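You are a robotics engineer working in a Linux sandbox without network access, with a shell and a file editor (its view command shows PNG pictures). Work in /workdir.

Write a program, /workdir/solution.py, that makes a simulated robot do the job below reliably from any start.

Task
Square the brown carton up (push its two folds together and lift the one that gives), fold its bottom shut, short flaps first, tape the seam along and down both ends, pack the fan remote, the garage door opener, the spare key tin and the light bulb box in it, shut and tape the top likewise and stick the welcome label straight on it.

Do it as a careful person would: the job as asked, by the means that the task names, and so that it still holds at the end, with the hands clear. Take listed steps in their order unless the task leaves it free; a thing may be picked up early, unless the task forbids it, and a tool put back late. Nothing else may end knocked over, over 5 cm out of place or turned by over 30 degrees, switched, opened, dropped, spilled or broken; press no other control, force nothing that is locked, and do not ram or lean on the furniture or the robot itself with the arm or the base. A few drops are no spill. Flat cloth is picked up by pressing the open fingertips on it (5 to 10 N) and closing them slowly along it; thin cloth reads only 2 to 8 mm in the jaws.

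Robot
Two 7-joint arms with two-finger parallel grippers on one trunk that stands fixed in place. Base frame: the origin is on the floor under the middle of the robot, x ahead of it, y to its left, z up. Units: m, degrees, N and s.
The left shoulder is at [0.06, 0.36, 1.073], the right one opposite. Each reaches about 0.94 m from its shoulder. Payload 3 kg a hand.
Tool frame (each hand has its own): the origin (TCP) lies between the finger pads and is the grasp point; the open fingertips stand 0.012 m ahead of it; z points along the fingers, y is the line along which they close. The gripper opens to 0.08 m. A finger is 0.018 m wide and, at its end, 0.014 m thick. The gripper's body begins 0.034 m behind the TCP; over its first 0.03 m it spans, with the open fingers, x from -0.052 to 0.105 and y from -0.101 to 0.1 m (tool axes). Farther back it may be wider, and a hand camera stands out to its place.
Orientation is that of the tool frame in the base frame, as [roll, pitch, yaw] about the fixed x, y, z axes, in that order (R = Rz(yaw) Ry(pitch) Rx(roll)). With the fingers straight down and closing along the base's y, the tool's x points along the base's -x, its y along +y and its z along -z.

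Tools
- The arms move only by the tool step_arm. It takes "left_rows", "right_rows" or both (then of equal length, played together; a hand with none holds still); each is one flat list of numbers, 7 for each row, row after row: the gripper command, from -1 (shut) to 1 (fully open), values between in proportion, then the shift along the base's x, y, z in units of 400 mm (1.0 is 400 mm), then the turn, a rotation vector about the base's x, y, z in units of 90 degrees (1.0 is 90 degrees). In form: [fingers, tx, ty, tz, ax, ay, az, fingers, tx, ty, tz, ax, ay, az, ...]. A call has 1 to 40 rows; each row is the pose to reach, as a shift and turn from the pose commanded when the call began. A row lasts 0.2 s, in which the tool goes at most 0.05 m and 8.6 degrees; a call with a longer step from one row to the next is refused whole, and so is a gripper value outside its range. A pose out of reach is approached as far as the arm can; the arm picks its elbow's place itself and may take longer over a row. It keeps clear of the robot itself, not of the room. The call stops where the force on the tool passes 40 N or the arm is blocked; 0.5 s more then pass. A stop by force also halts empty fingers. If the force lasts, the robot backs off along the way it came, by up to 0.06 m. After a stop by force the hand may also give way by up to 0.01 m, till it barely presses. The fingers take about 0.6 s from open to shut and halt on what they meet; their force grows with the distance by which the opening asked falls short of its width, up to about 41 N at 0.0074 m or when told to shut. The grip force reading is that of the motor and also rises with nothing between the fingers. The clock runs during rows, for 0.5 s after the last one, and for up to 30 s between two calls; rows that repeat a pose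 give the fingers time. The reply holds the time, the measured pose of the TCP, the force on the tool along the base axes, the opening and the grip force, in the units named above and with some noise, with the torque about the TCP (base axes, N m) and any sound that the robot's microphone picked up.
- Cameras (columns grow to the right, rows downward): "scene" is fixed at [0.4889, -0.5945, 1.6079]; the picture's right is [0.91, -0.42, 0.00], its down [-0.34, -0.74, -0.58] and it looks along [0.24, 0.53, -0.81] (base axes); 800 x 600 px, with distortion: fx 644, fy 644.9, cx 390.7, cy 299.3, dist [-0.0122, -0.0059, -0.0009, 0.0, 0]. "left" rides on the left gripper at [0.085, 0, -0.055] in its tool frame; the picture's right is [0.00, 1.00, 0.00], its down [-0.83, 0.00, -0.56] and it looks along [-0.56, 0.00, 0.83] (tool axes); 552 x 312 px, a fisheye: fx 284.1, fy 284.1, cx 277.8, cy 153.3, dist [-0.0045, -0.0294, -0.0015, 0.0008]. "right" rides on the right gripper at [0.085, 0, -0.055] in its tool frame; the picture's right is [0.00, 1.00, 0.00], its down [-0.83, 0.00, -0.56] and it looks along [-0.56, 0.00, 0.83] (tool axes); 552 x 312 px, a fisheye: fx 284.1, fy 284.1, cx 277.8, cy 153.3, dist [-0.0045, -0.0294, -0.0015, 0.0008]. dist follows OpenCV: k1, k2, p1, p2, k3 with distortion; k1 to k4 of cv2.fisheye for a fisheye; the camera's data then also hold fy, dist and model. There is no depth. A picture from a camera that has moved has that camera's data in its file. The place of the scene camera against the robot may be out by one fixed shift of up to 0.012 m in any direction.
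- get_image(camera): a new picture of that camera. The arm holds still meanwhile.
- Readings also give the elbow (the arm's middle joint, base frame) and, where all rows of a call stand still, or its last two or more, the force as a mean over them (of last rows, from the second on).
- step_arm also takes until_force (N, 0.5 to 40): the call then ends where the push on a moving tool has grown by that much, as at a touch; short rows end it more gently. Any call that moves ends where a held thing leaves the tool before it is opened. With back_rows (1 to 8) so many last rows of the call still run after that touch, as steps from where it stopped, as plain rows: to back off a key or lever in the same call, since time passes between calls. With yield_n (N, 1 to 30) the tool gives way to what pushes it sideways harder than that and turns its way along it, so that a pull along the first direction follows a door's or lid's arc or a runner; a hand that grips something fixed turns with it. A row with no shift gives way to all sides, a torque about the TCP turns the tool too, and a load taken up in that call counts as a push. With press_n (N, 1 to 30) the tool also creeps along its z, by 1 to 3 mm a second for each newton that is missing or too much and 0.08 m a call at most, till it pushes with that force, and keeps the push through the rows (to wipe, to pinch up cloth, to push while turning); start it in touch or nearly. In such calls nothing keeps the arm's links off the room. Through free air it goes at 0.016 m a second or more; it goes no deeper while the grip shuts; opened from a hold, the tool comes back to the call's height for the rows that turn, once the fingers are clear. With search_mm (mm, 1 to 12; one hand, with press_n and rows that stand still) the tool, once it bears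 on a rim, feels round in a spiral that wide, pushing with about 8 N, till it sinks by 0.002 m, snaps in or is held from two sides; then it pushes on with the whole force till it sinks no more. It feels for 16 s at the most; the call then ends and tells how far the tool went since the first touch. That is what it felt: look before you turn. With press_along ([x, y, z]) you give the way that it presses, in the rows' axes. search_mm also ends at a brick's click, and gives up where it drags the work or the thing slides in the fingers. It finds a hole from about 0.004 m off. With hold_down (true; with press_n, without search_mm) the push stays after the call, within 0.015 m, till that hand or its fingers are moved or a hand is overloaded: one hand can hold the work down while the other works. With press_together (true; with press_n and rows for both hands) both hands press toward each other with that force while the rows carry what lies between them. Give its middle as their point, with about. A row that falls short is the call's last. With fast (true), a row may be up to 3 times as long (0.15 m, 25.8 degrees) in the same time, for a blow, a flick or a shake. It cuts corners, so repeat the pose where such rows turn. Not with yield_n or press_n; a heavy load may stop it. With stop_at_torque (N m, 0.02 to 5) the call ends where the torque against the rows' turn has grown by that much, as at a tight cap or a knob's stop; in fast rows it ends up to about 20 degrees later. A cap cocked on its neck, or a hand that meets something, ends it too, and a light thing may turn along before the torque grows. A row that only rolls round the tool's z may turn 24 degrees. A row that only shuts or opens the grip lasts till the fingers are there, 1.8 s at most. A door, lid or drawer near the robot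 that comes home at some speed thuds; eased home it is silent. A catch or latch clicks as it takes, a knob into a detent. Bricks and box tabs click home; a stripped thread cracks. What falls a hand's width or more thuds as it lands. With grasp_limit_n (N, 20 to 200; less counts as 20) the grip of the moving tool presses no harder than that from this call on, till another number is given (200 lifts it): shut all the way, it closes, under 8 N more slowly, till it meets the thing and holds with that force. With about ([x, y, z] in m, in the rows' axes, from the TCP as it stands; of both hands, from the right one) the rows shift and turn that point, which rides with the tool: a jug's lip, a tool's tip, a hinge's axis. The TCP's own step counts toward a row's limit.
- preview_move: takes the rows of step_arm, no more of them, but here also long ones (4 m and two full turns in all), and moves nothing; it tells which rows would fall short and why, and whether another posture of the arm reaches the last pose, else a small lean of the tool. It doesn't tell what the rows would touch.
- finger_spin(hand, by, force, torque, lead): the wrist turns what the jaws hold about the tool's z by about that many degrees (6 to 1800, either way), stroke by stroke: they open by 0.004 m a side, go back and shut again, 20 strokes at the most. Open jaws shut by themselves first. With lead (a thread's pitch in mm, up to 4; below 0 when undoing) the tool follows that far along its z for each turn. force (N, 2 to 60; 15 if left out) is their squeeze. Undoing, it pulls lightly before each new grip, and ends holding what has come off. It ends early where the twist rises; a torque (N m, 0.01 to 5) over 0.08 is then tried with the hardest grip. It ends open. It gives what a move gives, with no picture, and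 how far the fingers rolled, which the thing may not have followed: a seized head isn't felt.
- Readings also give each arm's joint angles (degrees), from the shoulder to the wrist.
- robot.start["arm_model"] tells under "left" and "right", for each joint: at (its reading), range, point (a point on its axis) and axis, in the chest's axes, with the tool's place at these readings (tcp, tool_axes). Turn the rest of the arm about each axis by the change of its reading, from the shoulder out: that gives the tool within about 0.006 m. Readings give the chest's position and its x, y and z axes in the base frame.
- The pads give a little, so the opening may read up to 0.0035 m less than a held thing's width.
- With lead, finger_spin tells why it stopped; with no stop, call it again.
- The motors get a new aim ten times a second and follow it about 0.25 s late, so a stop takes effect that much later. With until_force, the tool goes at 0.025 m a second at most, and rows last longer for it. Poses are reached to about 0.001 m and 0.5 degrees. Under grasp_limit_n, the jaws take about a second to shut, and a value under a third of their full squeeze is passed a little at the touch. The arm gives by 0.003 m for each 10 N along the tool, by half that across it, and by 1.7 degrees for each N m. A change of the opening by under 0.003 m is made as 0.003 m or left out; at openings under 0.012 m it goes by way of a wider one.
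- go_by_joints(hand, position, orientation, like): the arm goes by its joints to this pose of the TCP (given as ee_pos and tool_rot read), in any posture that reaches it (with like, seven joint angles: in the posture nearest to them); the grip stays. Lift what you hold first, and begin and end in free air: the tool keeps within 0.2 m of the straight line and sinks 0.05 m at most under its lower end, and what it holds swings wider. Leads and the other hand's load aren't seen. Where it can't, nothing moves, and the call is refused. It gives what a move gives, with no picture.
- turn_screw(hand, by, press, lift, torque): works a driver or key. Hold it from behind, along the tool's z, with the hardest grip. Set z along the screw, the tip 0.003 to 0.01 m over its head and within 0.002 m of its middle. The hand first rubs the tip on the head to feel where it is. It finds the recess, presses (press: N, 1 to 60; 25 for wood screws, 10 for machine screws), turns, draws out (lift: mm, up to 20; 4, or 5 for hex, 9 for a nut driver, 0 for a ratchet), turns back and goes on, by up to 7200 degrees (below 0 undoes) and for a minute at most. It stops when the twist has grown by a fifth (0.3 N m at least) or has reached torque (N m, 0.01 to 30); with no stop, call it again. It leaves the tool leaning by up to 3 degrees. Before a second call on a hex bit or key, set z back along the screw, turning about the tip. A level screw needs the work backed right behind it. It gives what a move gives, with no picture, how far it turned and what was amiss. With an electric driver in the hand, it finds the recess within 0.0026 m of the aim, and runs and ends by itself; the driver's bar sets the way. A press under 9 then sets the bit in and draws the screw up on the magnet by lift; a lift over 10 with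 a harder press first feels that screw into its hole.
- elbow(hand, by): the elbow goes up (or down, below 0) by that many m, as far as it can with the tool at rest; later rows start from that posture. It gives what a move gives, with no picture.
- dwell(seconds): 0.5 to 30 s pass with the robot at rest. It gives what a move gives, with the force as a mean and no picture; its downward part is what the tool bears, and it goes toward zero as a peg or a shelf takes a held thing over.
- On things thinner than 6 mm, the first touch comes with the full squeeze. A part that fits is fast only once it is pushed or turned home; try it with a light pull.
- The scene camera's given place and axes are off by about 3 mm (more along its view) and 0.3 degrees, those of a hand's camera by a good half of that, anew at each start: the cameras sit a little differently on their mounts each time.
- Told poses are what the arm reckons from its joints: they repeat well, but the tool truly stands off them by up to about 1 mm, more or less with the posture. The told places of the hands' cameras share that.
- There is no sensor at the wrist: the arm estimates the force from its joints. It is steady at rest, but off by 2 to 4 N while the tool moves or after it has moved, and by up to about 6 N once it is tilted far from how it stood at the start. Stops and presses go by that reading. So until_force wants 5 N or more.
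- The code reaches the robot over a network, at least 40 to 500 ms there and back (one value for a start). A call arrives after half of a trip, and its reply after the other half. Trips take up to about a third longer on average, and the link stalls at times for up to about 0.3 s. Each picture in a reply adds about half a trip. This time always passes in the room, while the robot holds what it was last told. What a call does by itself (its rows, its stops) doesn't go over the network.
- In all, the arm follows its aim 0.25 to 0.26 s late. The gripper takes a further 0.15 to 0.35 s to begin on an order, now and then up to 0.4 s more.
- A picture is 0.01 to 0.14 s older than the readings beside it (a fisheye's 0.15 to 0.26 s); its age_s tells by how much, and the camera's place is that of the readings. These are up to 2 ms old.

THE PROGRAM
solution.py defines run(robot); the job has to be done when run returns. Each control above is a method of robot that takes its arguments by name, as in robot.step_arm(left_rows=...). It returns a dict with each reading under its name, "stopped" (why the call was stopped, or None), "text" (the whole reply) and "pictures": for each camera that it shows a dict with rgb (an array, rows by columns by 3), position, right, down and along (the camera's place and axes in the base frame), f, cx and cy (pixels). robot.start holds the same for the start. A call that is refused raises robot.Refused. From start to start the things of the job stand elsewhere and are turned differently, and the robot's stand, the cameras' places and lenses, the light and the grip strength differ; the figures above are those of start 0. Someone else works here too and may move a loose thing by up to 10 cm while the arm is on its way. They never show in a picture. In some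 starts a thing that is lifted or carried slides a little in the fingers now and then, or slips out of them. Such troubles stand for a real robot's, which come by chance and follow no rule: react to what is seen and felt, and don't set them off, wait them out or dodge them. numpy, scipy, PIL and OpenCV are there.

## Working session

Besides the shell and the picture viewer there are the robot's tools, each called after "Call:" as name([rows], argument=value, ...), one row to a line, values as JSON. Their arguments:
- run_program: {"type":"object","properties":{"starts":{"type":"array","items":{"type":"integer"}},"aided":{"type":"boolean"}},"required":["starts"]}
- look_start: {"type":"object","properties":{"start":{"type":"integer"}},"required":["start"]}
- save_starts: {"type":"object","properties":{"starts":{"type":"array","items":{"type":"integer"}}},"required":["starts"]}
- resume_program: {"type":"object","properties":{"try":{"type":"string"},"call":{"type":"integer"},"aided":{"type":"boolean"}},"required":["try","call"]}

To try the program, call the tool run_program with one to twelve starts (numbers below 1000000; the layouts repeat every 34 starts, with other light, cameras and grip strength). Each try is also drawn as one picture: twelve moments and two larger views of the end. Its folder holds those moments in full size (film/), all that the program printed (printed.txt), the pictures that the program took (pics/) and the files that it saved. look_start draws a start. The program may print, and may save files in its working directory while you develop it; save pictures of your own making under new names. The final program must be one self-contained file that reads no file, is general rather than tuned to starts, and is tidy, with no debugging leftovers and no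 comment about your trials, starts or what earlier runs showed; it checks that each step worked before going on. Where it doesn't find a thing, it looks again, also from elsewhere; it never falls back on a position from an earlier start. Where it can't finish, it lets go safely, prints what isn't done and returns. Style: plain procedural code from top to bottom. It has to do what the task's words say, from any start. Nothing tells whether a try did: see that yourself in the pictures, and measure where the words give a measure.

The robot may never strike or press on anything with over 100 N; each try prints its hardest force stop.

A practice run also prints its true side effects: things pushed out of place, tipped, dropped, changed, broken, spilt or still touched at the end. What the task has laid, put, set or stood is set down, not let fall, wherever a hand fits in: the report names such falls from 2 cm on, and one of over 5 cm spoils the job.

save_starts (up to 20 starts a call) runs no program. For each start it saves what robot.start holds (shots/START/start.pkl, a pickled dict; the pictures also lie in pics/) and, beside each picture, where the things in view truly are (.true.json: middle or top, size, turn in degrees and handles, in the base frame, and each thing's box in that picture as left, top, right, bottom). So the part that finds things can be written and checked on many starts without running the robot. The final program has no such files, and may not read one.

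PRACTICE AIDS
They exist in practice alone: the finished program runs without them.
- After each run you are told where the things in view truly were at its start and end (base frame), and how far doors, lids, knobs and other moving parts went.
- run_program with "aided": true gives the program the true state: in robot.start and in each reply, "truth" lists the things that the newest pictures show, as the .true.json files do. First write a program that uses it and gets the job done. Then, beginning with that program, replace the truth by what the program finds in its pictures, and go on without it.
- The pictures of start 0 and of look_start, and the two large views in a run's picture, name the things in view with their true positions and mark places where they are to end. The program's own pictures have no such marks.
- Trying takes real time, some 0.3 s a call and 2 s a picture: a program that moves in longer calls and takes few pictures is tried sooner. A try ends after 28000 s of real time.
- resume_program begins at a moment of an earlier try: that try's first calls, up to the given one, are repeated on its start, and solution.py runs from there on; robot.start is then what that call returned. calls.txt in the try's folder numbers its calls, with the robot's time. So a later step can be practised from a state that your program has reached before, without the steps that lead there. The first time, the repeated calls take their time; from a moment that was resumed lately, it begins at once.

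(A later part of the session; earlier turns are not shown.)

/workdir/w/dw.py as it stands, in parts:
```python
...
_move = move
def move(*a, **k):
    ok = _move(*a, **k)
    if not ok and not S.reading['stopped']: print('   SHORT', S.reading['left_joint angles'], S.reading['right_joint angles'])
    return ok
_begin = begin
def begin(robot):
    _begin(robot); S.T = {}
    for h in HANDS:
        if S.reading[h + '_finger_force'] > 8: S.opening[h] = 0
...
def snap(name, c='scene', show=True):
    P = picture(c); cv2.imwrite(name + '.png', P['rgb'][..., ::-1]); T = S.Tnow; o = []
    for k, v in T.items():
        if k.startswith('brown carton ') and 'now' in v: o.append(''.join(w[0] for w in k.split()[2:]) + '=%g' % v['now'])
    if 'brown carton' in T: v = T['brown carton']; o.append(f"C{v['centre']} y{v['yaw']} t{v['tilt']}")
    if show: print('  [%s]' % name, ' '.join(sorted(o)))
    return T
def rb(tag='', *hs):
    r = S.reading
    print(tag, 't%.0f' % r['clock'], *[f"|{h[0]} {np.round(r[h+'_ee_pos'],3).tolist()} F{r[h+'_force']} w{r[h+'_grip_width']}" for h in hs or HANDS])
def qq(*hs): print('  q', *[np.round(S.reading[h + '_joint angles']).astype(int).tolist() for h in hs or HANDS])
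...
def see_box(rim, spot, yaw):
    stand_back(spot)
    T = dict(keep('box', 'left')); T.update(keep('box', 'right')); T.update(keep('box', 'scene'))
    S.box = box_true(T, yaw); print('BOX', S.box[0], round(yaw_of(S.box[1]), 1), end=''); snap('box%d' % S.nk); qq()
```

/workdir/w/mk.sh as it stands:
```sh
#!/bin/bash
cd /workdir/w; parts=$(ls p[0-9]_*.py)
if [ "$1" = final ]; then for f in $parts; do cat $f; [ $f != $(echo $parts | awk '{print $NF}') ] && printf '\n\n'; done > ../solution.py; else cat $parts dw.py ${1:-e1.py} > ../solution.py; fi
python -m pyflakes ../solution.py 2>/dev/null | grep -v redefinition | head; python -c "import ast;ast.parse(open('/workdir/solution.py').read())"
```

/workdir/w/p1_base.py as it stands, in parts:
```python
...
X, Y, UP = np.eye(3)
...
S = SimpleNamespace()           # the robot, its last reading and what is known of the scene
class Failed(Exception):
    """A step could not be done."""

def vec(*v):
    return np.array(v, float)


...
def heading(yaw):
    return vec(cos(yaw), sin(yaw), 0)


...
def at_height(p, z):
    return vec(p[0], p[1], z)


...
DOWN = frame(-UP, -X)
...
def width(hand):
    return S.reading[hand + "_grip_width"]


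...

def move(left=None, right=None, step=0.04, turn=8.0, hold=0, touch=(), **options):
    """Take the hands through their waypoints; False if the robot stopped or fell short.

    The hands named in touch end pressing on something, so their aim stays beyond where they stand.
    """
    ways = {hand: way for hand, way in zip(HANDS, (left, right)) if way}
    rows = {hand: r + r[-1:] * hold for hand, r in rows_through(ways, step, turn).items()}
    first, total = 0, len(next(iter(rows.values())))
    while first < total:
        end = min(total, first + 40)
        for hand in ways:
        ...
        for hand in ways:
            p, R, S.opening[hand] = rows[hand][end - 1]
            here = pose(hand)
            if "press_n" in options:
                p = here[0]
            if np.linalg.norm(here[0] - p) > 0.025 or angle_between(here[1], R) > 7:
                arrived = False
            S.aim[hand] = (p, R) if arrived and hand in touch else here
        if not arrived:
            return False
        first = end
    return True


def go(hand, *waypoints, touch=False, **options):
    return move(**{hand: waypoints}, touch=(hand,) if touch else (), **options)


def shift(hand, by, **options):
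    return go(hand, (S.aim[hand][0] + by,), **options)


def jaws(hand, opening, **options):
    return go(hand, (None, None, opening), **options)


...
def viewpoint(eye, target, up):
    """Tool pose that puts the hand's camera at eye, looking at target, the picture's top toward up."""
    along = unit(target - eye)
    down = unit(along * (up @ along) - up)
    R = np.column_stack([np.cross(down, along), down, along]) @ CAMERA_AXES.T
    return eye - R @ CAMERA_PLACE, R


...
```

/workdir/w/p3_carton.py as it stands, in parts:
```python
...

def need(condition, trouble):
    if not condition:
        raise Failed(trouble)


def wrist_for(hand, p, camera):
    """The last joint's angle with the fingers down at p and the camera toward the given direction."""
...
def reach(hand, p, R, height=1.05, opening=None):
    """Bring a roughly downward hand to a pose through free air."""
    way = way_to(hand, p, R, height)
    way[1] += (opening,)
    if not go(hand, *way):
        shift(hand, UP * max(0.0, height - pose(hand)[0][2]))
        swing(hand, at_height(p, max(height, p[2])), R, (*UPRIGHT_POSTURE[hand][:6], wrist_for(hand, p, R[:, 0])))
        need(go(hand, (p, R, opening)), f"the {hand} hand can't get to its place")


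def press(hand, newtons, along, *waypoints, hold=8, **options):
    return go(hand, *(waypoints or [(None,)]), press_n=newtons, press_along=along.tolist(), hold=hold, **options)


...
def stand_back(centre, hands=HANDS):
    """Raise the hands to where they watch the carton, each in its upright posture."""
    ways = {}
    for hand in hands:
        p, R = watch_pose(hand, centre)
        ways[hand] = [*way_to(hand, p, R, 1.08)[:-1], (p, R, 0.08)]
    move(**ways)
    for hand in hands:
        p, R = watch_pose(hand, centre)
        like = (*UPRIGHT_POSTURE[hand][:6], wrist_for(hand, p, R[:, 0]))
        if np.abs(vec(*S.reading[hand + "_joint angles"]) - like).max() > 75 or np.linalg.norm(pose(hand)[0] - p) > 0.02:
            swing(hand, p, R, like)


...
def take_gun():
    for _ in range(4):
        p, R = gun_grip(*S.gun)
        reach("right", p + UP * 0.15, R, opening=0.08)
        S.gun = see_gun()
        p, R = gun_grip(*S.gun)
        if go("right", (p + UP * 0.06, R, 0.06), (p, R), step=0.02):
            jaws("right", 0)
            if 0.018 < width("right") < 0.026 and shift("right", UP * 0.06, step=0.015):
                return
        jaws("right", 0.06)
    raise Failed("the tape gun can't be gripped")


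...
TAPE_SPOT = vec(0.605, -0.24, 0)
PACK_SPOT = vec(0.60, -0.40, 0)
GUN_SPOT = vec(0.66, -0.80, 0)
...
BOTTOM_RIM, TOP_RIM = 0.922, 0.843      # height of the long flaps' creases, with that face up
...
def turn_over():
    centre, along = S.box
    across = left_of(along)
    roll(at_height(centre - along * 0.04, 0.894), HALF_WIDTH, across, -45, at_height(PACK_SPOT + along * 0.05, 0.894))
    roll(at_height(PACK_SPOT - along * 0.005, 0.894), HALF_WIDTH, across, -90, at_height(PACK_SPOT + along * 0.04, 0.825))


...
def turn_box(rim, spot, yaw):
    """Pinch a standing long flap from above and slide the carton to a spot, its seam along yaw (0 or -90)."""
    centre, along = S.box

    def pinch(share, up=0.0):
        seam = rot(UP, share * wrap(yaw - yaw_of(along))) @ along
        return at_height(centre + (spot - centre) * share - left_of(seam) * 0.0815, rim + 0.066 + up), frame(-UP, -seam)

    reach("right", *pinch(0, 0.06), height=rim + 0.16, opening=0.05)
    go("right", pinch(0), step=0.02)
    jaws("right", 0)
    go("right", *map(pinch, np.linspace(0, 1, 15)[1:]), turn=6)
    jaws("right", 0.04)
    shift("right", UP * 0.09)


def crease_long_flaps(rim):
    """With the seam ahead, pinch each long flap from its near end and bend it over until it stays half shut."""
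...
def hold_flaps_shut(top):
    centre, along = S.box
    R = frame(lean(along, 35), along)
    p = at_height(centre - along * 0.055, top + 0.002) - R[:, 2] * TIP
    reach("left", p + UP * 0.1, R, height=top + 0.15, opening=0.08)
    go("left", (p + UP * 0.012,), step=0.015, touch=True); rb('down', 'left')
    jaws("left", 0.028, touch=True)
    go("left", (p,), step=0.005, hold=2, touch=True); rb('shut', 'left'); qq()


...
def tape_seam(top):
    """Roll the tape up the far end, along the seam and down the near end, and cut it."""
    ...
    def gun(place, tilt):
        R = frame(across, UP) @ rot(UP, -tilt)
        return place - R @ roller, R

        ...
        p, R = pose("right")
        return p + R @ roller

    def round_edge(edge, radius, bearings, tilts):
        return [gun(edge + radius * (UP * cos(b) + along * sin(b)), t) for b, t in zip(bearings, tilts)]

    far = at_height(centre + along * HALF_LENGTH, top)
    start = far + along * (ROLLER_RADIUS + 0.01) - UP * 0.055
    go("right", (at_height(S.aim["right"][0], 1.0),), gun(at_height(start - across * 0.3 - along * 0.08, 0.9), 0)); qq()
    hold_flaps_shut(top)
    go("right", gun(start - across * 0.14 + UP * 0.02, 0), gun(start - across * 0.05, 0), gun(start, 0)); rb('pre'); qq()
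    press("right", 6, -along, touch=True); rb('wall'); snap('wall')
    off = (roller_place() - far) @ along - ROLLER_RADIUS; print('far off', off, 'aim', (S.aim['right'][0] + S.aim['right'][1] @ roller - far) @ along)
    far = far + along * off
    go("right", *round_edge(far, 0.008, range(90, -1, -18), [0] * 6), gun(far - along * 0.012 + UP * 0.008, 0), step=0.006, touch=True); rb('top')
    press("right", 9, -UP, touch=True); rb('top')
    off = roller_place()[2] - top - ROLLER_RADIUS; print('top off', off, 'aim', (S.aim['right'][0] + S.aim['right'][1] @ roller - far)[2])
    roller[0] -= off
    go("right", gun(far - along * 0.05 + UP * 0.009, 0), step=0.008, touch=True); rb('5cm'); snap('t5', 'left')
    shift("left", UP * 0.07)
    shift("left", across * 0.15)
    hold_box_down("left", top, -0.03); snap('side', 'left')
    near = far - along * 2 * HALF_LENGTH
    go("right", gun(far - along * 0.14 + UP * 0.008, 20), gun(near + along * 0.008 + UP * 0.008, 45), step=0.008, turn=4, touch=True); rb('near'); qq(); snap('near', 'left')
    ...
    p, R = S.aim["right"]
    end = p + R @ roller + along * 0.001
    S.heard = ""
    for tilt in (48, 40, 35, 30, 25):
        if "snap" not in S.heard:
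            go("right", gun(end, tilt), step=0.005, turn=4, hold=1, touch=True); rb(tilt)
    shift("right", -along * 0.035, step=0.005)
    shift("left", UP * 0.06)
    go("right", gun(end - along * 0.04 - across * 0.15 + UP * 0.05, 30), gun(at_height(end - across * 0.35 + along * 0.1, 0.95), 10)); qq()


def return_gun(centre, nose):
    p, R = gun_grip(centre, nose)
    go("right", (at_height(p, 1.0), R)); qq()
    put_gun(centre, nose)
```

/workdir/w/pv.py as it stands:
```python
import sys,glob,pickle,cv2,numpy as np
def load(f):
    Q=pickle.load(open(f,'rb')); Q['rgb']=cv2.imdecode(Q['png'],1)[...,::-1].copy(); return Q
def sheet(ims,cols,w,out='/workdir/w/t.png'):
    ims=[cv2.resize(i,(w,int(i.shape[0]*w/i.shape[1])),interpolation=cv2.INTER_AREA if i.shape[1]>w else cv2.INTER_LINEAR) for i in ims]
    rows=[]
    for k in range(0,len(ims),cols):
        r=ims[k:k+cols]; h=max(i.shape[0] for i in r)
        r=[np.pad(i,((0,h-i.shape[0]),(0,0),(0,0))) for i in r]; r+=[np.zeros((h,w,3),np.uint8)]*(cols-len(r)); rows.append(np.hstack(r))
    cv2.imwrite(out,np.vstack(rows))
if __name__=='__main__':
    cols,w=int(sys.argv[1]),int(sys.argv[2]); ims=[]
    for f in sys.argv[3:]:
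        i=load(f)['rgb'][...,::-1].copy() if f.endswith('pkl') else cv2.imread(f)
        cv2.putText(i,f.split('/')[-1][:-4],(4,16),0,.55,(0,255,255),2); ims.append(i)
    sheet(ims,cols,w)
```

View /workdir/w/t.png

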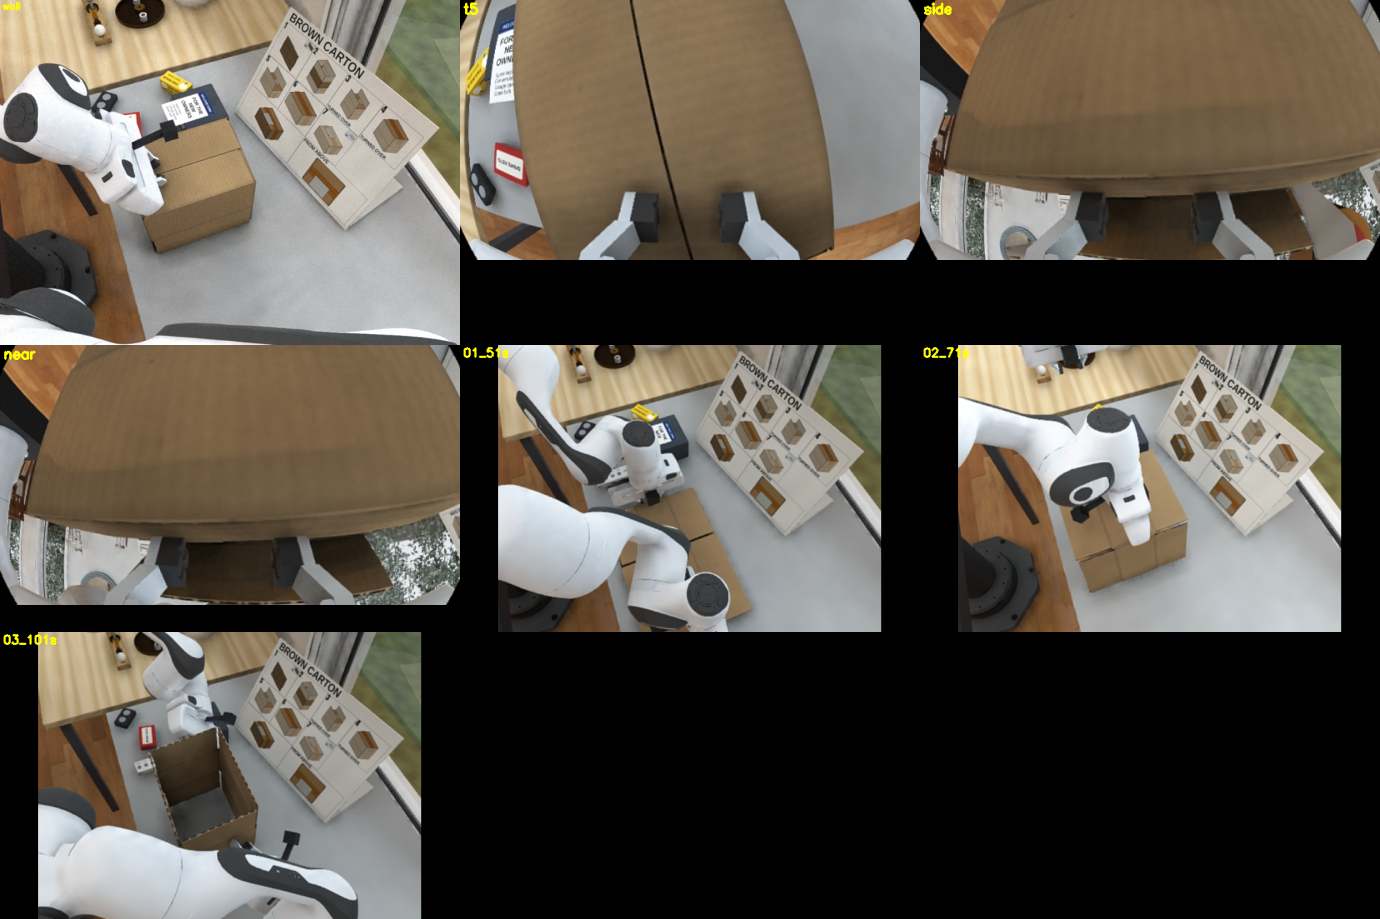

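```bash
cd /workdir/w; python - <<'E'
s=open('p1_base.py').read()
s=s.replace('''def move(left=None, right=None, step=0.04, turn=8.0, hold=0, touch=(), **options):
    """Take the hands through their waypoints; False if the robot stopped or fell short.
''','''def move(left=None, right=None, step=0.04, turn=8.0, hold=0, touch=(), may_stop=False, **options):
    """Take the hands through their waypoints. A stop or falling short fails, or with may_stop gives False.
''')
s=s.replace('''        if not arrived:
            return False
''','''        if not arrived:
            need(may_stop, f"a move of the {' and the '.join(ways)} hand ended early ({S.reading['stopped'] or 'out of reach'})")
            return False
''')
s=s.replace('''def vec(*v):''','''def need(condition, trouble):
    if not condition:
        raise Failed(trouble)


def vec(*v):''')
open('p1_base.py','w').write(s)
s=open('p3_carton.py').read()
s=s.replace('''def need(condition, trouble):
    if not condition:
        raise Failed(trouble)


''','')
s=s.replace("    if not go(hand, *way):","    if not go(hand, *way, may_stop=True):")
s=s.replace('''        need(go(hand, (p, R, opening)), f"the {hand} hand can't get to its place")''','''        go(hand, (p, R, opening))''')
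s=s.replace("    move(**ways)\n","    move(**ways, may_stop=True)\n")
s=s.replace('''        if go("right", (p + UP * 0.06, R, 0.06), (p, R), step=0.02):
            jaws("right", 0)
            if 0.018 < width("right") < 0.026 and shift("right", UP * 0.06, step=0.015):''','''        if go("right", (p + UP * 0.06, R, 0.06), (p, R), step=0.02, may_stop=True):
            jaws("right", 0)
            if 0.018 < width("right") < 0.026 and shift("right", UP * 0.06, step=0.015, may_stop=True):''')
s=s.replace('''    go("right", (at_height(S.aim["right"][0], 1.0),), gun(at_height(start - across * 0.3 - along * 0.08, 0.9), 0)); qq()
''','''    poised = gun(at_height(start - across * 0.24 - along * 0.13, 0.88), 0)
    go("right", (at_height(S.aim["right"][0], 0.95),), (poised[0] - across * 0.06,), poised); qq()
''')
s=s.replace('''gun(at_height(end - across * 0.35 + along * 0.1, 0.95), 10)); qq()''','''poised, (poised[0] - across * 0.06, DOWN)); qq()''')
s=s.replace('''    go("right", (at_height(p, 1.0), R)); qq()
''','''    go("right", (at_height(p, 0.95), R)); qq()
''')
s=s.replace("gun(start - across * 0.14 + UP * 0.02, 0)","gun(start - across * 0.15 + UP * 0.02, 0)")
open('p3_carton.py','w').write(s)
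s=open('dw.py').read()
s=s.replace('''    ok = _move(*a, **k)
    if not ok and not S.reading['stopped']: print('   SHORT', S.reading['left_joint angles'], S.reading['right_joint angles'])
    return ok
''','''    ok = False
    try:
        ok = _move(*a, **k); return ok
    finally:
        if not ok and not S.reading['stopped']: rb('   SHORT'); qq()
''')
open('dw.py','w').write(s)
E
./mk.sh
```

```text
(no output)
```

Call:
resume_program(try="053_start2", call=106, aided=true)

```text
start 2: the program ran to its end; ended at 325 s after 37 calls; force stops 0; side effects: none; picture: runs/055_start2/film.png
truly, at the start (base frame, m): brown carton middle [0.665, -0.216, 0.742], turned -78.0 degrees; fan remote middle [0.522, -0.069, 0.75], turned -178.0 degrees; brown carton inside top [0.621, -0.225, 0.823], turned -78.0 degrees; garage door opener middle [0.482, 0.134, 0.75], turned -131.0 degrees; spare key tin middle [0.53, 0.03, 0.752], turned 79.0 degrees; light bulb box middle [0.679, 0.117, 0.759], turned 123.0 degrees; welcome label middle [0.673, -0.016, 0.815], turned -89.0 degrees; brown carton back bottom flap middle [0.607, -0.391, 0.751], turned to 0.0 degrees (shut 90.0, open 0.0); brown carton front bottom flap middle [0.575, -0.235, 0.742], turned to 0.0 degrees (shut 90.0, open 0.0); brown carton left bottom flap middle [0.573, -0.204, 0.748], turned to 0.0 degrees (shut 90.0, open 0.0); brown carton right bottom flap middle [0.617, -0.42, 0.745], turned to -0.0 degrees (shut 90.0, open 0.0); brown carton back wall middle [0.697, -0.373, 0.751], turned to 178.0 degrees (shut 90.0, open 0.0); brown carton left wall middle [0.659, -0.187, 0.748], turned to 2.0 degrees (shut 90.0, open 0.0); label feeder middle [0.699, -0.016,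 0.777], turned -89.0 degrees; brown carton right wall middle [0.703, -0.403, 0.745], turned to 2.0 degrees (shut 90.0, open 0.0)
truly, at the end (base frame, m): brown carton middle [0.608, -0.315, 0.871], turned 0.0 degrees; fan remote middle [0.522, -0.069, 0.75], turned -178.0 degrees; brown carton inside top [0.608, -0.233, 0.916], turned 0.0 degrees; garage door opener middle [0.482, 0.134, 0.75], turned -131.0 degrees; spare key tin middle [0.53, 0.03, 0.752], turned 79.0 degrees; light bulb box middle [0.679, 0.117, 0.759], turned 123.0 degrees; welcome label middle [0.673, -0.016, 0.815], turned -89.0 degrees; brown carton back bottom flap middle [0.614, -0.192, 0.922], turned to 90.3 degrees (shut 90.0, open 0.0); brown carton left bottom flap middle [0.54, -0.235, 0.918], turned to 90.4 degrees (shut 90.0, open 0.0); brown carton front bottom flap middle [0.608, -0.274, 0.922], turned to 90.2 degrees (shut 90.0, open 0.0); brown carton back wall middle [0.614, -0.151, 0.871], turned to 92.4 degrees (shut 90.0, open 0.0); brown carton left wall middle [0.499, -0.233, 0.871], turned to 87.6 degrees (shut 90.0, open 0.0); brown carton right bottom flap middle [0.682, -0.231, 0.918], turned to 90.5 degrees (shut 90.0, open 0.0)
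truly, parts that move: brown carton back bottom flap turns from 90 (shut) to 0 (open) degrees: 0 at the start, 0 to 90.3 on the way, 90.3 at the end; brown carton front bottom flap turns from 90 (shut) to 0 (open) degrees: 0 at the start, 0 to 90.3 on the way, 90.2 at the end; brown carton left bottom flap turns from 90 (shut) to 0 (open) degrees: 0 at the start, 0 to 90.5 on the way, 90.4 at the end; brown carton right bottom flap turns from 90 (shut) to 0 (open) degrees: -0 at the start, -0 to 90.5 on the way, 90.5 at the end; brown carton back wall turns from 90 (shut) to 0 (open) degrees: 178 at the start, 92.3 to 178 on the way, 92.4 at the end; brown carton left wall turns from 90 (shut) to 0 (open) degrees: 2 at the start, 2 to 87.7 on the way, 87.6 at the end; brown carton right wall turns from 90 (shut) to 0 (open) degrees: 2 at the start, 2 to 87.7 on the way, 87.7 at the end; brown carton front top flap turns from 90 (shut) to 0 (open) degrees: 0.5 at the start, 0.4 to 1.5 on the way, 0.4 at the end
.6 bw=92.3 fbf=90.2 ftf=0.8 lbf=90.4 ltf=0 lw=87.7 rbf=90.4
far off 0.0009853460343534175 aim 0.011910938504143043
top t260 |l [0.545, -0.242, 0.94] F[0.2, -0.3, 8.4] w0.0269 |r [0.743, -0.239, 1.117] F[2.5, 2.9, 6.2] w0.0219
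top t262 |l [0.545, -0.242, 0.94] F[0.2, -0.2, 8.1] w0.0269 |r [0.742, -0.238, 1.117] F[2.3, 2.9, 5.3] w0.0219
top off -0.0014424816118564394 aim 0.010399999999999965
5cm t264 |l [0.545, -0.242, 0.94] F[0.8, -0.4, 8.0] w0.0271 |r [0.705, -0.24, 1.117] F[3.1, 3.7, 9.5] w0.0219
  [t5] C[0.605, -0.317, 0.871] y0.0 t90 bbf=90.3 bw=92.3 fbf=90.3 ftf=0.8 lbf=90.4 ltf=0 lw=87.7 rbf=90.4 rw=87.7
held t275 |l [0.577, -0.17, 0.94] F[-5.8, 0.6, 24.5] w0.0391
  q [41, 34, 3, 97, 47, 33, -84] [-20, 28, 14, 98, 80, 93, 56]
  [side] C[0.605, -0.318, 0.871] y0.0 t90 bbf=90.3 btf=1 bw=92.3 fbf=90.3 ftf=1.4 ltf=0 lw=87.7
near t284 |l [0.577, -0.17, 0.94] F[-5.2, 0.1, 23.9] w0.0391 |r [0.399, -0.24, 1.083] F[0.4, 3.2, 3.0] w0.0223
  q [41, 34, 3, 97, 47, 33, -84] [-25, -16, 8, 157, 78, 102, -8]
  [near] C[0.605, -0.318, 0.871] y0.0 t90 bbf=90.3 btf=0.9 bw=92.4 fbf=90.3 ftf=1.5 ltf=0 lw=87.6
round t290 |l [0.577, -0.17, 0.94] F[-5.4, 0.1, 24.4] w0.0391 |r [0.339, -0.24, 1.029] F[0.1, 2.8, -2.1] w0.0221
  q [41, 34, 3, 97, 47, 33, -84] [-26, -16, 6, 166, 73, 101, -32]
wall t292 |l [0.577, -0.17, 0.94] F[-4.8, -0.3, 24.2] w0.0391 |r [0.344, -0.24, 1.028] F[-3.1, 3.5, -2.6] w0.0221
near off -0.00020551371512346137 -0.00988493556405301
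down t295 |l [0.578, -0.17, 0.94] F[-3.3, -0.3, 23.8] w0.0391 |r [0.35, -0.24, 0.986] F[-2.2, 3.1, -1.4] w0.0228
  q [41, 34, 3, 97, 47, 33, -84] [-25, -5, 6, 163, 73, 97, -38]
48 t298 |l [0.578, -0.17, 0.94] F[-3.6, 0.0, 24.0] w0.0391 |r [0.38, -0.24, 1.013] F[-2.1, 1.5, -2.7] w0.023
40 t300 |l [0.579, -0.17, 0.94] F[-1.3, -1.0, 24.8] w0.0391 |r [0.4, -0.24, 1.027] F[-7.9, 2.8, 0.3] w0.023
  q [41, 30, 1, 97, 43, 37, -79] [-11, 12, -7, 105, 1, 63, -17]
  q [41, 30, 1, 97, 43, 37, -79] [-30, 38, -12, 81, 8, 61, -44]
BOX [ 0.608  -0.2335  0.    ] 0.0  [box3] C[0.608, -0.315, 0.871] y0.0 t90 bbf=90.3 bw=92.4 fbf=90.2 lbf=90.4 lw=87.6 rbf=90.5
  q [44, -12, -3, 119, 6, 56, -20] [-18, -28, -3, 131, 16, 74, -84]
dict_keys(['brown carton', 'fan remote', 'brown carton inside', 'garage door opener', 'spare key tin', 'light bulb box', 'welcome label', 'brown carton back bottom flap', 'brown carton left bottom flap', 'brown carton front bottom flap', 'brown carton back wall', 'brown carton left wall', 'brown carton right bottom flap'])
```

```bash
cd /workdir; head -9 runs/055_start2/printed.txt | cut -c1-220; cd w; python pv.py 3 552 ../runs/055_start2/{wall,t5}.png ../runs/055_start2/v*.pkl
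```

```text
  q [46, -12, -5, 119, 5, 57, -19] [-34, 36, 2, 90, 69, 114, 50]
down t247 |l [0.546, -0.241, 0.954] F[0.4, -0.8, 12.2] w0.0791
shut t250 |l [0.545, -0.241, 0.94] F[-0.1, 0.5, 9.4] w0.0267
  q [60, 40, -7, 86, -39, 39, -96] [-34, 36, 2, 90, 69, 114, 50]
pre t253 |l [0.545, -0.241, 0.94] F[-1.2, 0.3, 9.3] w0.0269 |r [0.776, -0.239, 1.051] F[-0.5, 1.7, -0.9] w0.0219
  q [62, 40, -9, 86, -38, 39, -97] [-16, 46, 12, 78, 78, 91, 58]
wall t256 |l [0.545, -0.242, 0.94] F[-0.2, 0.2, 8.6] w0.0269 |r [0.766, -0.239, 1.051] F[2.2, 2.3, -0.5] w0.0219
  [wall] C[0.605, -0.317, 0.871] y0.0 t90 bbf=90.3 btf=1.6 bw=92.3 fbf=90.2 ftf=0.8 lbf=90.4 ltf=0 lw=87.7 rbf=90.4
far off 0.0009853460343534175 aim 0.011910938504143043
```

View /workdir/w/t.png

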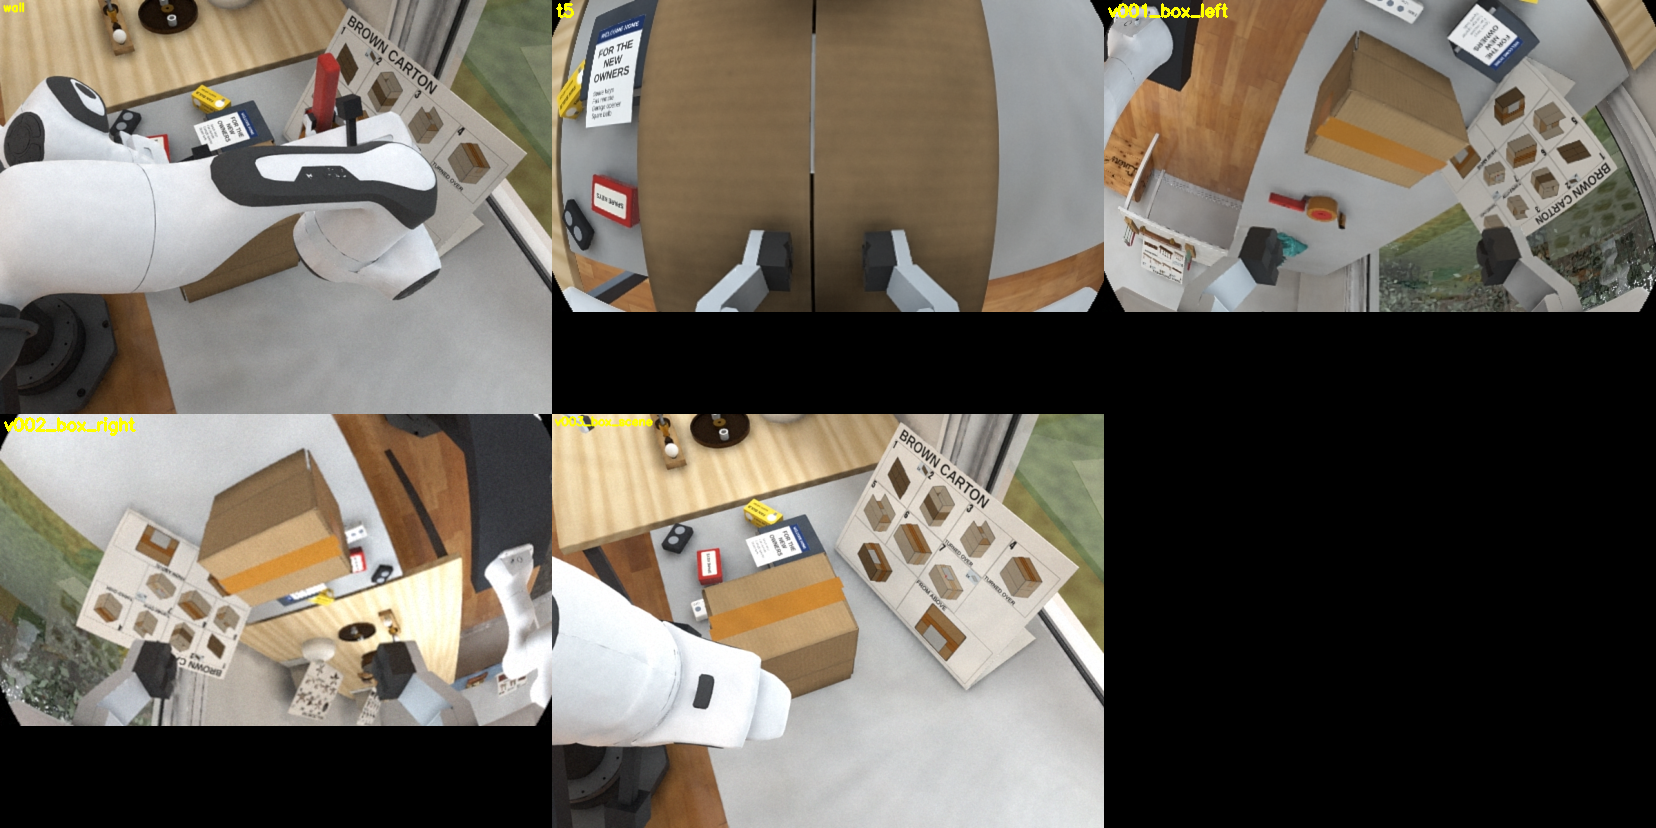

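```bash
cd /workdir/w; cat >> dw.py <<'E'
def ends(top, tag='e'):
    c, e = S.box
    p, R = viewpoint(at_height(c - e * .22 + Y * .12, top + .03), at_height(c - e * .11, top - .03), -UP)
    go('left', (at_height(p, 1.1), R), (p, R), may_stop=True); snap(tag + 'near', 'left', 0); go('left', (at_height(p, 1.15), R), may_stop=True)
    p, R = viewpoint(at_height(c + e * .17 - Y * .17, top + .06), at_height(c + e * .11, top - .03), -UP)
    go('right', (at_height(p, 1.1), R), (p, R), may_stop=True); snap(tag + 'far', 'right', 0); go('right', (at_height(p, 1.15), R), may_stop=True)
E
cat > e1.py <<'E'
def run(robot):
    begin(robot); S.box=vec(.608,-.2335,0),X; S.gun=GUN_SPOT,X
    ends(.924)
E
./mk.sh; tail -2 ../runs/055_start2/calls.txt
```

```text
142 325.1 s get_image
143 325.3 s get_image
```

Call:
resume_program(try="055_start2", call=143, aided=true)

```text
start 2: the program ran to its end; ended at 335 s after 6 calls; force stops 0; side effects: none; picture: runs/056_start2/film.png
truly, at the start (base frame, m): brown carton middle [0.665, -0.216, 0.742], turned -78.0 degrees; fan remote middle [0.522, -0.069, 0.75], turned -178.0 degrees; brown carton inside top [0.621, -0.225, 0.823], turned -78.0 degrees; garage door opener middle [0.482, 0.134, 0.75], turned -131.0 degrees; spare key tin middle [0.53, 0.03, 0.752], turned 79.0 degrees; light bulb box middle [0.679, 0.117, 0.759], turned 123.0 degrees; welcome label middle [0.673, -0.016, 0.815], turned -89.0 degrees; brown carton back bottom flap middle [0.607, -0.391, 0.751], turned to 0.0 degrees (shut 90.0, open 0.0); brown carton front bottom flap middle [0.575, -0.235, 0.742], turned to 0.0 degrees (shut 90.0, open 0.0); brown carton left bottom flap middle [0.573, -0.204, 0.748], turned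 to 0.0 degrees (shut 90.0, open 0.0); brown carton right bottom flap middle [0.617, -0.42, 0.745], turned to -0.0 degrees (shut 90.0, open 0.0); brown carton back wall middle [0.697, -0.373, 0.751], turned to 178.0 degrees (shut 90.0, open 0.0); brown carton left wall middle [0.659, -0.187, 0.748], turned to 2.0 degrees (shut 90.0, open 0.0); label feeder middle [0.699, -0.016, 0.777], turned -89.0 degrees; brown carton right wall middle [0.703, -0.403, 0.745], turned to 2.0 degrees (shut 90.0, open 0.0)
truly, at the end (base frame, m): brown carton middle [0.608, -0.315, 0.871], turned 0.0 degrees; fan remote middle [0.522, -0.069, 0.75], turned -178.0 degrees; brown carton inside top [0.608, -0.233, 0.916], turned 0.0 degrees; garage door opener middle [0.482, 0.134, 0.75], turned -131.0 degrees; spare key tin middle [0.53, 0.03, 0.752], turned 79.0 degrees; light bulb box middle [0.679, 0.117, 0.759], turned 123.0 degrees; welcome label middle [0.673, -0.016, 0.815], turned -89.0 degrees; brown carton left bottom flap middle [0.54, -0.235, 0.918], turned to 90.4 degrees (shut 90.0, open 0.0); brown carton right bottom flap middle [0.682, -0.231, 0.918], turned to 90.5 degrees (shut 90.0, open 0.0); brown carton front bottom flap middle [0.608, -0.274, 0.922], turned to 90.2 degrees (shut 90.0, open 0.0); brown carton back bottom flap middle [0.614, -0.192, 0.922], turned to 90.3 degrees (shut 90.0, open 0.0); brown carton left wall middle [0.499, -0.233, 0.871], turned to 87.6 degrees (shut 90.0, open 0.0); brown carton right wall middle [0.723, -0.233, 0.871], turned to 87.6 degrees (shut 90.0, open 0.0); brown carton back wall middle [0.614, -0.151, 0.871], turned to 92.4 degrees (shut 90.0, open 0.0); brown carton left top flap middle [0.499, -0.233, 0.784], turned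 to 0.0 degrees (shut 90.0, open 0.0); brown carton right top flap middle [0.723, -0.233, 0.784], turned to -0.0 degrees (shut 90.0, open 0.0)
truly, parts that move: brown carton back bottom flap turns from 90 (shut) to 0 (open) degrees: 0 at the start, 0 to 90.3 on the way, 90.3 at the end; brown carton front bottom flap turns from 90 (shut) to 0 (open) degrees: 0 at the start, 0 to 90.3 on the way, 90.2 at the end; brown carton left bottom flap turns from 90 (shut) to 0 (open) degrees: 0 at the start, 0 to 90.5 on the way, 90.4 at the end; brown carton right bottom flap turns from 90 (shut) to 0 (open) degrees: -0 at the start, -0 to 90.5 on the way, 90.5 at the end; brown carton back wall turns from 90 (shut) to 0 (open) degrees: 178 at the start, 92.3 to 178 on the way, 92.4 at the end; brown carton left wall turns from 90 (shut) to 0 (open) degrees: 2 at the start, 2 to 87.7 on the way, 87.6 at the end; brown carton right wall turns from 90 (shut) to 0 (open) degrees: 2 at the start, 2 to 87.7 on the way, 87.6 at the end; brown carton front top flap turns from 90 (shut) to 0 (open) degrees: 0.5 at the start, 0.4 to 0.8 on the way, 0.4 at the end
```

```bash
cd /workdir/w; python pv.py 2 800 ../runs/056_start2/e*.png
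```

```text
(no output)
```

View /workdir/w/t.png

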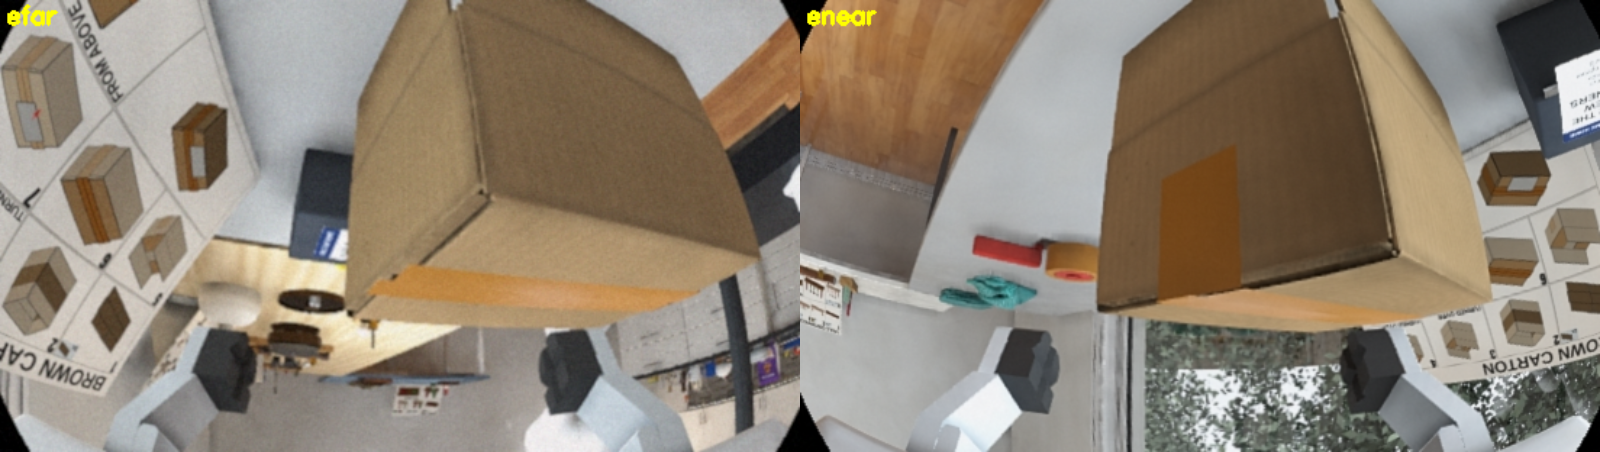

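```bash
cd /workdir/w; python - <<'E'
s=open('p3_carton.py').read()
s=s.replace('''    go("left", (p,), step=0.005, hold=2, touch=True); rb('shut', 'left'); qq()
''','''    go("left", (p,), step=0.005, touch=True)
    press("left", 20, -UP, hold_down=True); rb('shut', 'left')
''')
s=s.replace('''    press("right", 6, -along, touch=True); rb('wall'); snap('wall')
''','''    press("right", 8, -along, hold=20, touch=True); rb('wall'); snap('wall')
''')
s=s.replace('''    go("right", *round_edge(far, 0.008, range(90, -1, -18), [0] * 6), gun(far - along * 0.012 + UP * 0.008, 0), step=0.006, touch=True); rb('top')
''','''    go("right", gun(far + along * 0.006 - UP * 0.055, 0), gun(far + along * 0.006 - UP * 0.02, 0), step=0.005, touch=True); rb('up')
    go("right", *round_edge(far, 0.007, range(90, -1, -18), [0] * 6), gun(far - along * 0.012 + UP * 0.008, 0), step=0.005, touch=True); rb('top')
''')
s=s.replace('''    go("right", *map(pinch, np.linspace(0, 1, 15)[1:]), turn=6)
''','''    go("right", *map(pinch, np.linspace(0, 1, 15)[1:]), turn=6)
    if rim == BOTTOM_RIM:
        shift("right", X * 0.0065, step=0.004)      # the slide has racked the open tube by this much
''')
open('p3_carton.py','w').write(s)
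E
cat > e1.py <<'E'
def run(robot):
    begin(robot); S.box=vec(.6005,-.3226,0),heading(-89); S.gun=GUN_SPOT,X
    turn_box(BOTTOM_RIM, TAPE_SPOT, 0)
    see_box(BOTTOM_RIM, TAPE_SPOT, 0)
    crease_long_flaps(BOTTOM_RIM)
    see_box(BOTTOM_RIM, TAPE_SPOT, 0)
    take_gun()
    tape_seam(BOTTOM_RIM+.002)
    return_gun(GUN_SPOT,X)
    see_box(BOTTOM_RIM, TAPE_SPOT, 0); ends(.924)
    stand_back(TAPE_SPOT); turn_over()
    see_box(TOP_RIM, PACK_SPOT, 0)
E
./mk.sh; grep -n get_image ../runs/053_start2/calls.txt | tr '\n' ' '
```

```text
2:2 1.7 s get_image 3:3 2.0 s get_image 4:4 2.3 s get_image 6:6 5.6 s get_image 15:15 22.6 s get_image 41:41 87.6 s get_image 42:42 87.9 s get_image 51:51 117.4 s get_image 52:52 117.7 s get_image 53:53 118.0 s get_image 54:54 118.2 s get_image 65:65 154.0 s get_image 66:66 154.2 s get_image 67:67 154.5 s get_image 68:68 154.7 s get_image 76:76 174.7 s get_image 77:77 174.9 s get_image 78:78 175.2 s get_image 79:79 175.4 s get_image 98:98 224.1 s get_image 99:99 224.3 s get_image 100:100 224.6 s get_image 101:101 224.8 s get_image 103:103 229.2 s get_image 
```

Call:
resume_program(try="053_start2", call=68, aided=true)

```text
start 2: the program ran to its end; ended at 382 s after 100 calls; force stops 0; side effects: none; picture: runs/057_start2/film.png
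truly, at the start (base frame, m): brown carton middle [0.665, -0.216, 0.742], turned -78.0 degrees; fan remote middle [0.522, -0.069, 0.75], turned -178.0 degrees; brown carton inside top [0.621, -0.225, 0.823], turned -78.0 degrees; garage door opener middle [0.482, 0.134, 0.75], turned -131.0 degrees; spare key tin middle [0.53, 0.03, 0.752], turned 79.0 degrees; light bulb box middle [0.679, 0.117, 0.759], turned 123.0 degrees; welcome label middle [0.673, -0.016, 0.815], turned -89.0 degrees; brown carton back bottom flap middle [0.607, -0.391, 0.751], turned to 0.0 degrees (shut 90.0, open 0.0); brown carton front bottom flap middle [0.575, -0.235, 0.742], turned to 0.0 degrees (shut 90.0, open 0.0); brown carton left bottom flap middle [0.573, -0.204, 0.748], turned to 0.0 degrees (shut 90.0, open 0.0); brown carton right bottom flap middle [0.617, -0.42, 0.745], turned to -0.0 degrees (shut 90.0, open 0.0); brown carton back wall middle [0.697, -0.373, 0.751], turned to 178.0 degrees (shut 90.0, open 0.0); brown carton left wall middle [0.659, -0.187, 0.748], turned to 2.0 degrees (shut 90.0, open 0.0); label feeder middle [0.699, -0.016, 0.777], turned -89.0 degrees; brown carton right wall middle [0.703, -0.403, 0.745], turned to 2.0 degrees (shut 90.0, open 0.0)
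truly, at the end (base frame, m): brown carton middle [0.601, -0.482, 0.792], turned 179.0 degrees; fan remote middle [0.522, -0.069, 0.75], turned -178.0 degrees; brown carton inside top [0.602, -0.4, 0.748], turned 179.0 degrees; garage door opener middle [0.482, 0.134, 0.75], turned -131.0 degrees; spare key tin middle [0.53, 0.03, 0.752], turned 79.0 degrees; light bulb box middle [0.679, 0.117, 0.759], turned 123.0 degrees; welcome label middle [0.673, -0.016, 0.815], turned -89.0 degrees; brown carton back top flap middle [0.597, -0.318, 0.884], turned to 0.3 degrees (shut 90.0, open 0.0); brown carton front top flap middle [0.601, -0.481, 0.884], turned to 0.8 degrees (shut 90.0, open 0.0); brown carton right top flap middle [0.488, -0.398, 0.88], turned to 1.1 degrees (shut 90.0, open 0.0); brown carton back wall middle [0.597, -0.318, 0.792], turned to 92.4 degrees (shut 90.0, open 0.0)
truly, parts that move: brown carton back bottom flap turns from 90 (shut) to 0 (open) degrees: 0 at the start, -0.1 to 90.3 on the way, 90.2 at the end; brown carton front bottom flap turns from 90 (shut) to 0 (open) degrees: 0 at the start, -0.2 to 90.3 on the way, 90.2 at the end; brown carton left bottom flap turns from 90 (shut) to 0 (open) degrees: 0 at the start, 0 to 151.1 on the way, 89.9 at the end; brown carton right bottom flap turns from 90 (shut) to 0 (open) degrees: -0 at the start, -0 to 90.7 on the way, 89.9 at the end; brown carton back wall turns from 90 (shut) to 0 (open) degrees: 178 at the start, 45.1 to 178 on the way, 92.4 at the end; brown carton left wall turns from 90 (shut) to 0 (open) degrees: 2 at the start, 2 to 134.9 on the way, 87.6 at the end; brown carton right wall turns from 90 (shut) to 0 (open) degrees: 2 at the start, 2 to 134.9 on the way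, 87.6 at the end; brown carton back top flap turns from 90 (shut) to 0 (open) degrees: 0 at the start, -0.5 to 1.9 on the way, 0.3 at the end
.0 t90 bbf=90.3 btf=0.5 bw=92.4 fbf=90.3 ftf=2.4 lbf=90.4 ltf=0 lw=87.6 rbf=90.4
far off 0.0020123143301580375 aim 0.010717232690691247
up t263 |l [0.55, -0.241, 0.939] F[1.2, 0.5, 20.1] w0.0278 |r [0.766, -0.24, 1.086] F[3.3, 1.9, -2.9] w0.0221
top t267 |l [0.55, -0.241, 0.939] F[1.7, 0.3, 19.8] w0.0278 |r [0.748, -0.24, 1.117] F[3.8, 1.8, 4.9] w0.0221
top t269 |l [0.55, -0.241, 0.939] F[1.4, 0.6, 20.1] w0.0278 |r [0.748, -0.24, 1.117] F[3.9, 1.6, 4.9] w0.0219
top off -0.0012000000000000795 aim 0.01079999999999992
5cm t271 |l [0.55, -0.241, 0.939] F[2.1, 0.2, 19.7] w0.0278 |r [0.71, -0.24, 1.117] F[2.7, 3.3, 10.6] w0.0219
  [t5] C[0.61, -0.321, 0.871] y0.0 t90 bbf=90.3 bw=92.4 fbf=90.3 ftf=2.3 lbf=90.4 ltf=0 lw=87.6 rbf=90.4 rw=87.6
held t281 |l [0.581, -0.17, 0.94] F[-4.8, 1.6, 25.7] w0.0403
  q [40, 34, 4, 96, 47, 33, -84] [-20, 29, 14, 96, 80, 93, 56]
  [side] C[0.61, -0.321, 0.871] y0.0 t90 bbf=90.2 btf=0.6 bw=92.4 fbf=90.3 ftf=2.3 ltf=0 lw=87.6 rtf=-0
near t290 |l [0.581, -0.17, 0.94] F[-4.1, 0.7, 23.9] w0.0403 |r [0.402, -0.241, 1.081] F[-0.3, 3.2, 4.9] w0.0228
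  q [40, 34, 4, 96, 47, 33, -84] [-26, -15, 9, 156, 77, 103, -8]
  [near] C[0.61, -0.321, 0.871] y0.0 t90 bbf=90.3 btf=0.4 bw=92.4 fbf=90.3 ftf=2.5 ltf=0 lw=87.6 rtf=-0
round t296 |l [0.581, -0.17, 0.94] F[-4.3, 1.3, 24.0] w0.0403 |r [0.344, -0.241, 1.026] F[0.6, 3.8, -0.2] w0.0219
  q [40, 34, 4, 96, 47, 33, -84] [-26, -15, 7, 166, 73, 101, -33]
wall t298 |l [0.581, -0.17, 0.94] F[-4.0, 0.7, 24.0] w0.0403 |r [0.35, -0.241, 1.026] F[-4.3, 2.2, -1.9] w0.0221
near off 0.000601247336213185 -0.009501908624039379
down t301 |l [0.581, -0.17, 0.94] F[-2.9, 0.2, 23.7] w0.0403 |r [0.354, -0.241, 0.986] F[-3.4, 4.7, -0.7] w0.0225
  q [40, 34, 4, 96, 47, 33, -84] [-26, -4, 7, 162, 73, 97, -38]
48 t304 |l [0.582, -0.17, 0.94] F[-5.1, 0.9, 25.6] w0.0403 |r [0.384, -0.241, 1.012] F[-3.4, 2.8, -2.7] w0.0225
40 t306 |l [0.583, -0.17, 0.94] F[-2.1, 0.0, 24.6] w0.0403 |r [0.403, -0.24, 1.027] F[-5.7, 4.5, 1.5] w0.0225
  q [40, 30, 3, 96, 43, 37, -79] [-11, 13, -6, 104, 1, 64, -18]
  q [40, 30, 3, 96, 43, 37, -79] [-31, 38, -11, 81, 8, 61, -44]
BOX [ 0.613  -0.2365  0.    ] 0.0  [box10] C[0.613, -0.318, 0.871] y0.0 t90 bbf=90.3 bw=92.4 fbf=90.3 lbf=90.4 lw=87.6 rbf=90.4
  q [44, -12, -2, 118, 5, 57, -19] [-18, -28, -3, 130, 16, 75, -83]
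BOX [ 0.6024 -0.4005  0.    ] -1.0  [box13] C[0.601, -0.482, 0.792] y179.0 t90 btf=0.3 bw=92.4 ftf=0.8 rtf=1.1
  q [64, 9, -13, 95, 5, 60, -8] [-36, -13, -4, 116, 16, 80, -101]
```

```bash
cd /workdir/w; head -22 ../runs/057_start2/printed.txt | cut -c1-200; python pv.py 2 700 ../runs/057_start2/e*.png $(ls ../runs/057_start2/v*.pkl | tail -3 | head -2)
```

```text
BOX [ 0.612  -0.2415  0.    ] 0.0  [box3] C[0.612, -0.323, 0.871] y0.0 t90 bbf=0 bw=92.3 fbf=-0.1 lbf=90.6 lw=87.7 rbf=90.6
  q [49, -12, -7, 118, 4, 57, -18] [-23, -28, 1, 130, 18, 75, -85]
BOX [ 0.611  -0.2405  0.    ] 0.0  [box6] C[0.611, -0.322, 0.871] y0.0 t90 bbf=40.8 bw=92.4 fbf=41 lbf=90.5 lw=87.6 rbf=90.5
  q [44, -12, -3, 119, 5, 56, -20] [-23, -28, 1, 130, 18, 75, -85]
  q [44, -12, -3, 119, 5, 56, -20] [-34, 37, 3, 88, 69, 114, 50]
down t248 |l [0.55, -0.241, 0.954] F[0.6, 0.6, 12.5] w0.0791
shut t253 |l [0.55, -0.241, 0.939] F[1.2, 1.3, 20.6] w0.0276
pre t256 |l [0.55, -0.241, 0.939] F[1.2, 0.0, 20.5] w0.0278 |r [0.78, -0.239, 1.052] F[1.3, 1.5, -4.8] w0.0219
  q [61, 41, -8, 86, -38, 39, -97] [-16, 46, 13, 77, 78, 91, 58]
wall t261 |l [0.55, -0.241, 0.939] F[1.1, 0.5, 20.4] w0.0278 |r [0.77, -0.24, 1.052] F[5.6, 1.5, -1.9] w0.0219
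  [wall] C[0.61, -0.321, 0.871] y0.0 t90 bbf=90.3 btf=0.5 bw=92.4 fbf=90.3 ftf=2.4 lbf=90.4 ltf=0 lw=87.6 rbf=90.4
far off 0.0020123143301580375 aim 0.010717232690691247
up t263 |l [0.55, -0.241, 0.939] F[1.2, 0.5, 20.1] w0.0278 |r [0.766, -0.24, 1.086] F[3.3, 1.9, -2.9] w0.0221
top t267 |l [0.55, -0.241, 0.939] F[1.7, 0.3, 19.8] w0.0278 |r [0.748, -0.24, 1.117] F[3.8, 1.8, 4.9] w0.0221
top t269 |l [0.55, -0.241, 0.939] F[1.4, 0.6, 20.1] w0.0278 |r [0.748, -0.24, 1.117] F[3.9, 1.6, 4.9] w0.0219
top off -0.0012000000000000795 aim 0.01079999999999992
5cm t271 |l [0.55, -0.241, 0.939] F[2.1, 0.2, 19.7] w0.0278 |r [0.71, -0.24, 1.117] F[2.7, 3.3, 10.6] w0.0219
  [t5] C[0.61, -0.321, 0.871] y0.0 t90 bbf=90.3 bw=92.4 fbf=90.3 ftf=2.3 lbf=90.4 ltf=0 lw=87.6 rbf=90.4 rw=87.6
held t281 |l [0.581, -0.17, 0.94] F[-4.8, 1.6, 25.7] w0.0403
  q [40, 34, 4, 96, 47, 33, -84] [-20, 29, 14, 96, 80, 93, 56]
  [side] C[0.61, -0.321, 0.871] y0.0 t90 bbf=90.2 btf=0.6 bw=92.4 fbf=90.3 ftf=2.3 ltf=0 lw=87.6 rtf=-0
near t290 |l [0.581, -0.17, 0.94] F[-4.1, 0.7, 23.9] w0.0403 |r [0.402, -0.241, 1.081] F[-0.3, 3.2, 4.9] w0.0228
```

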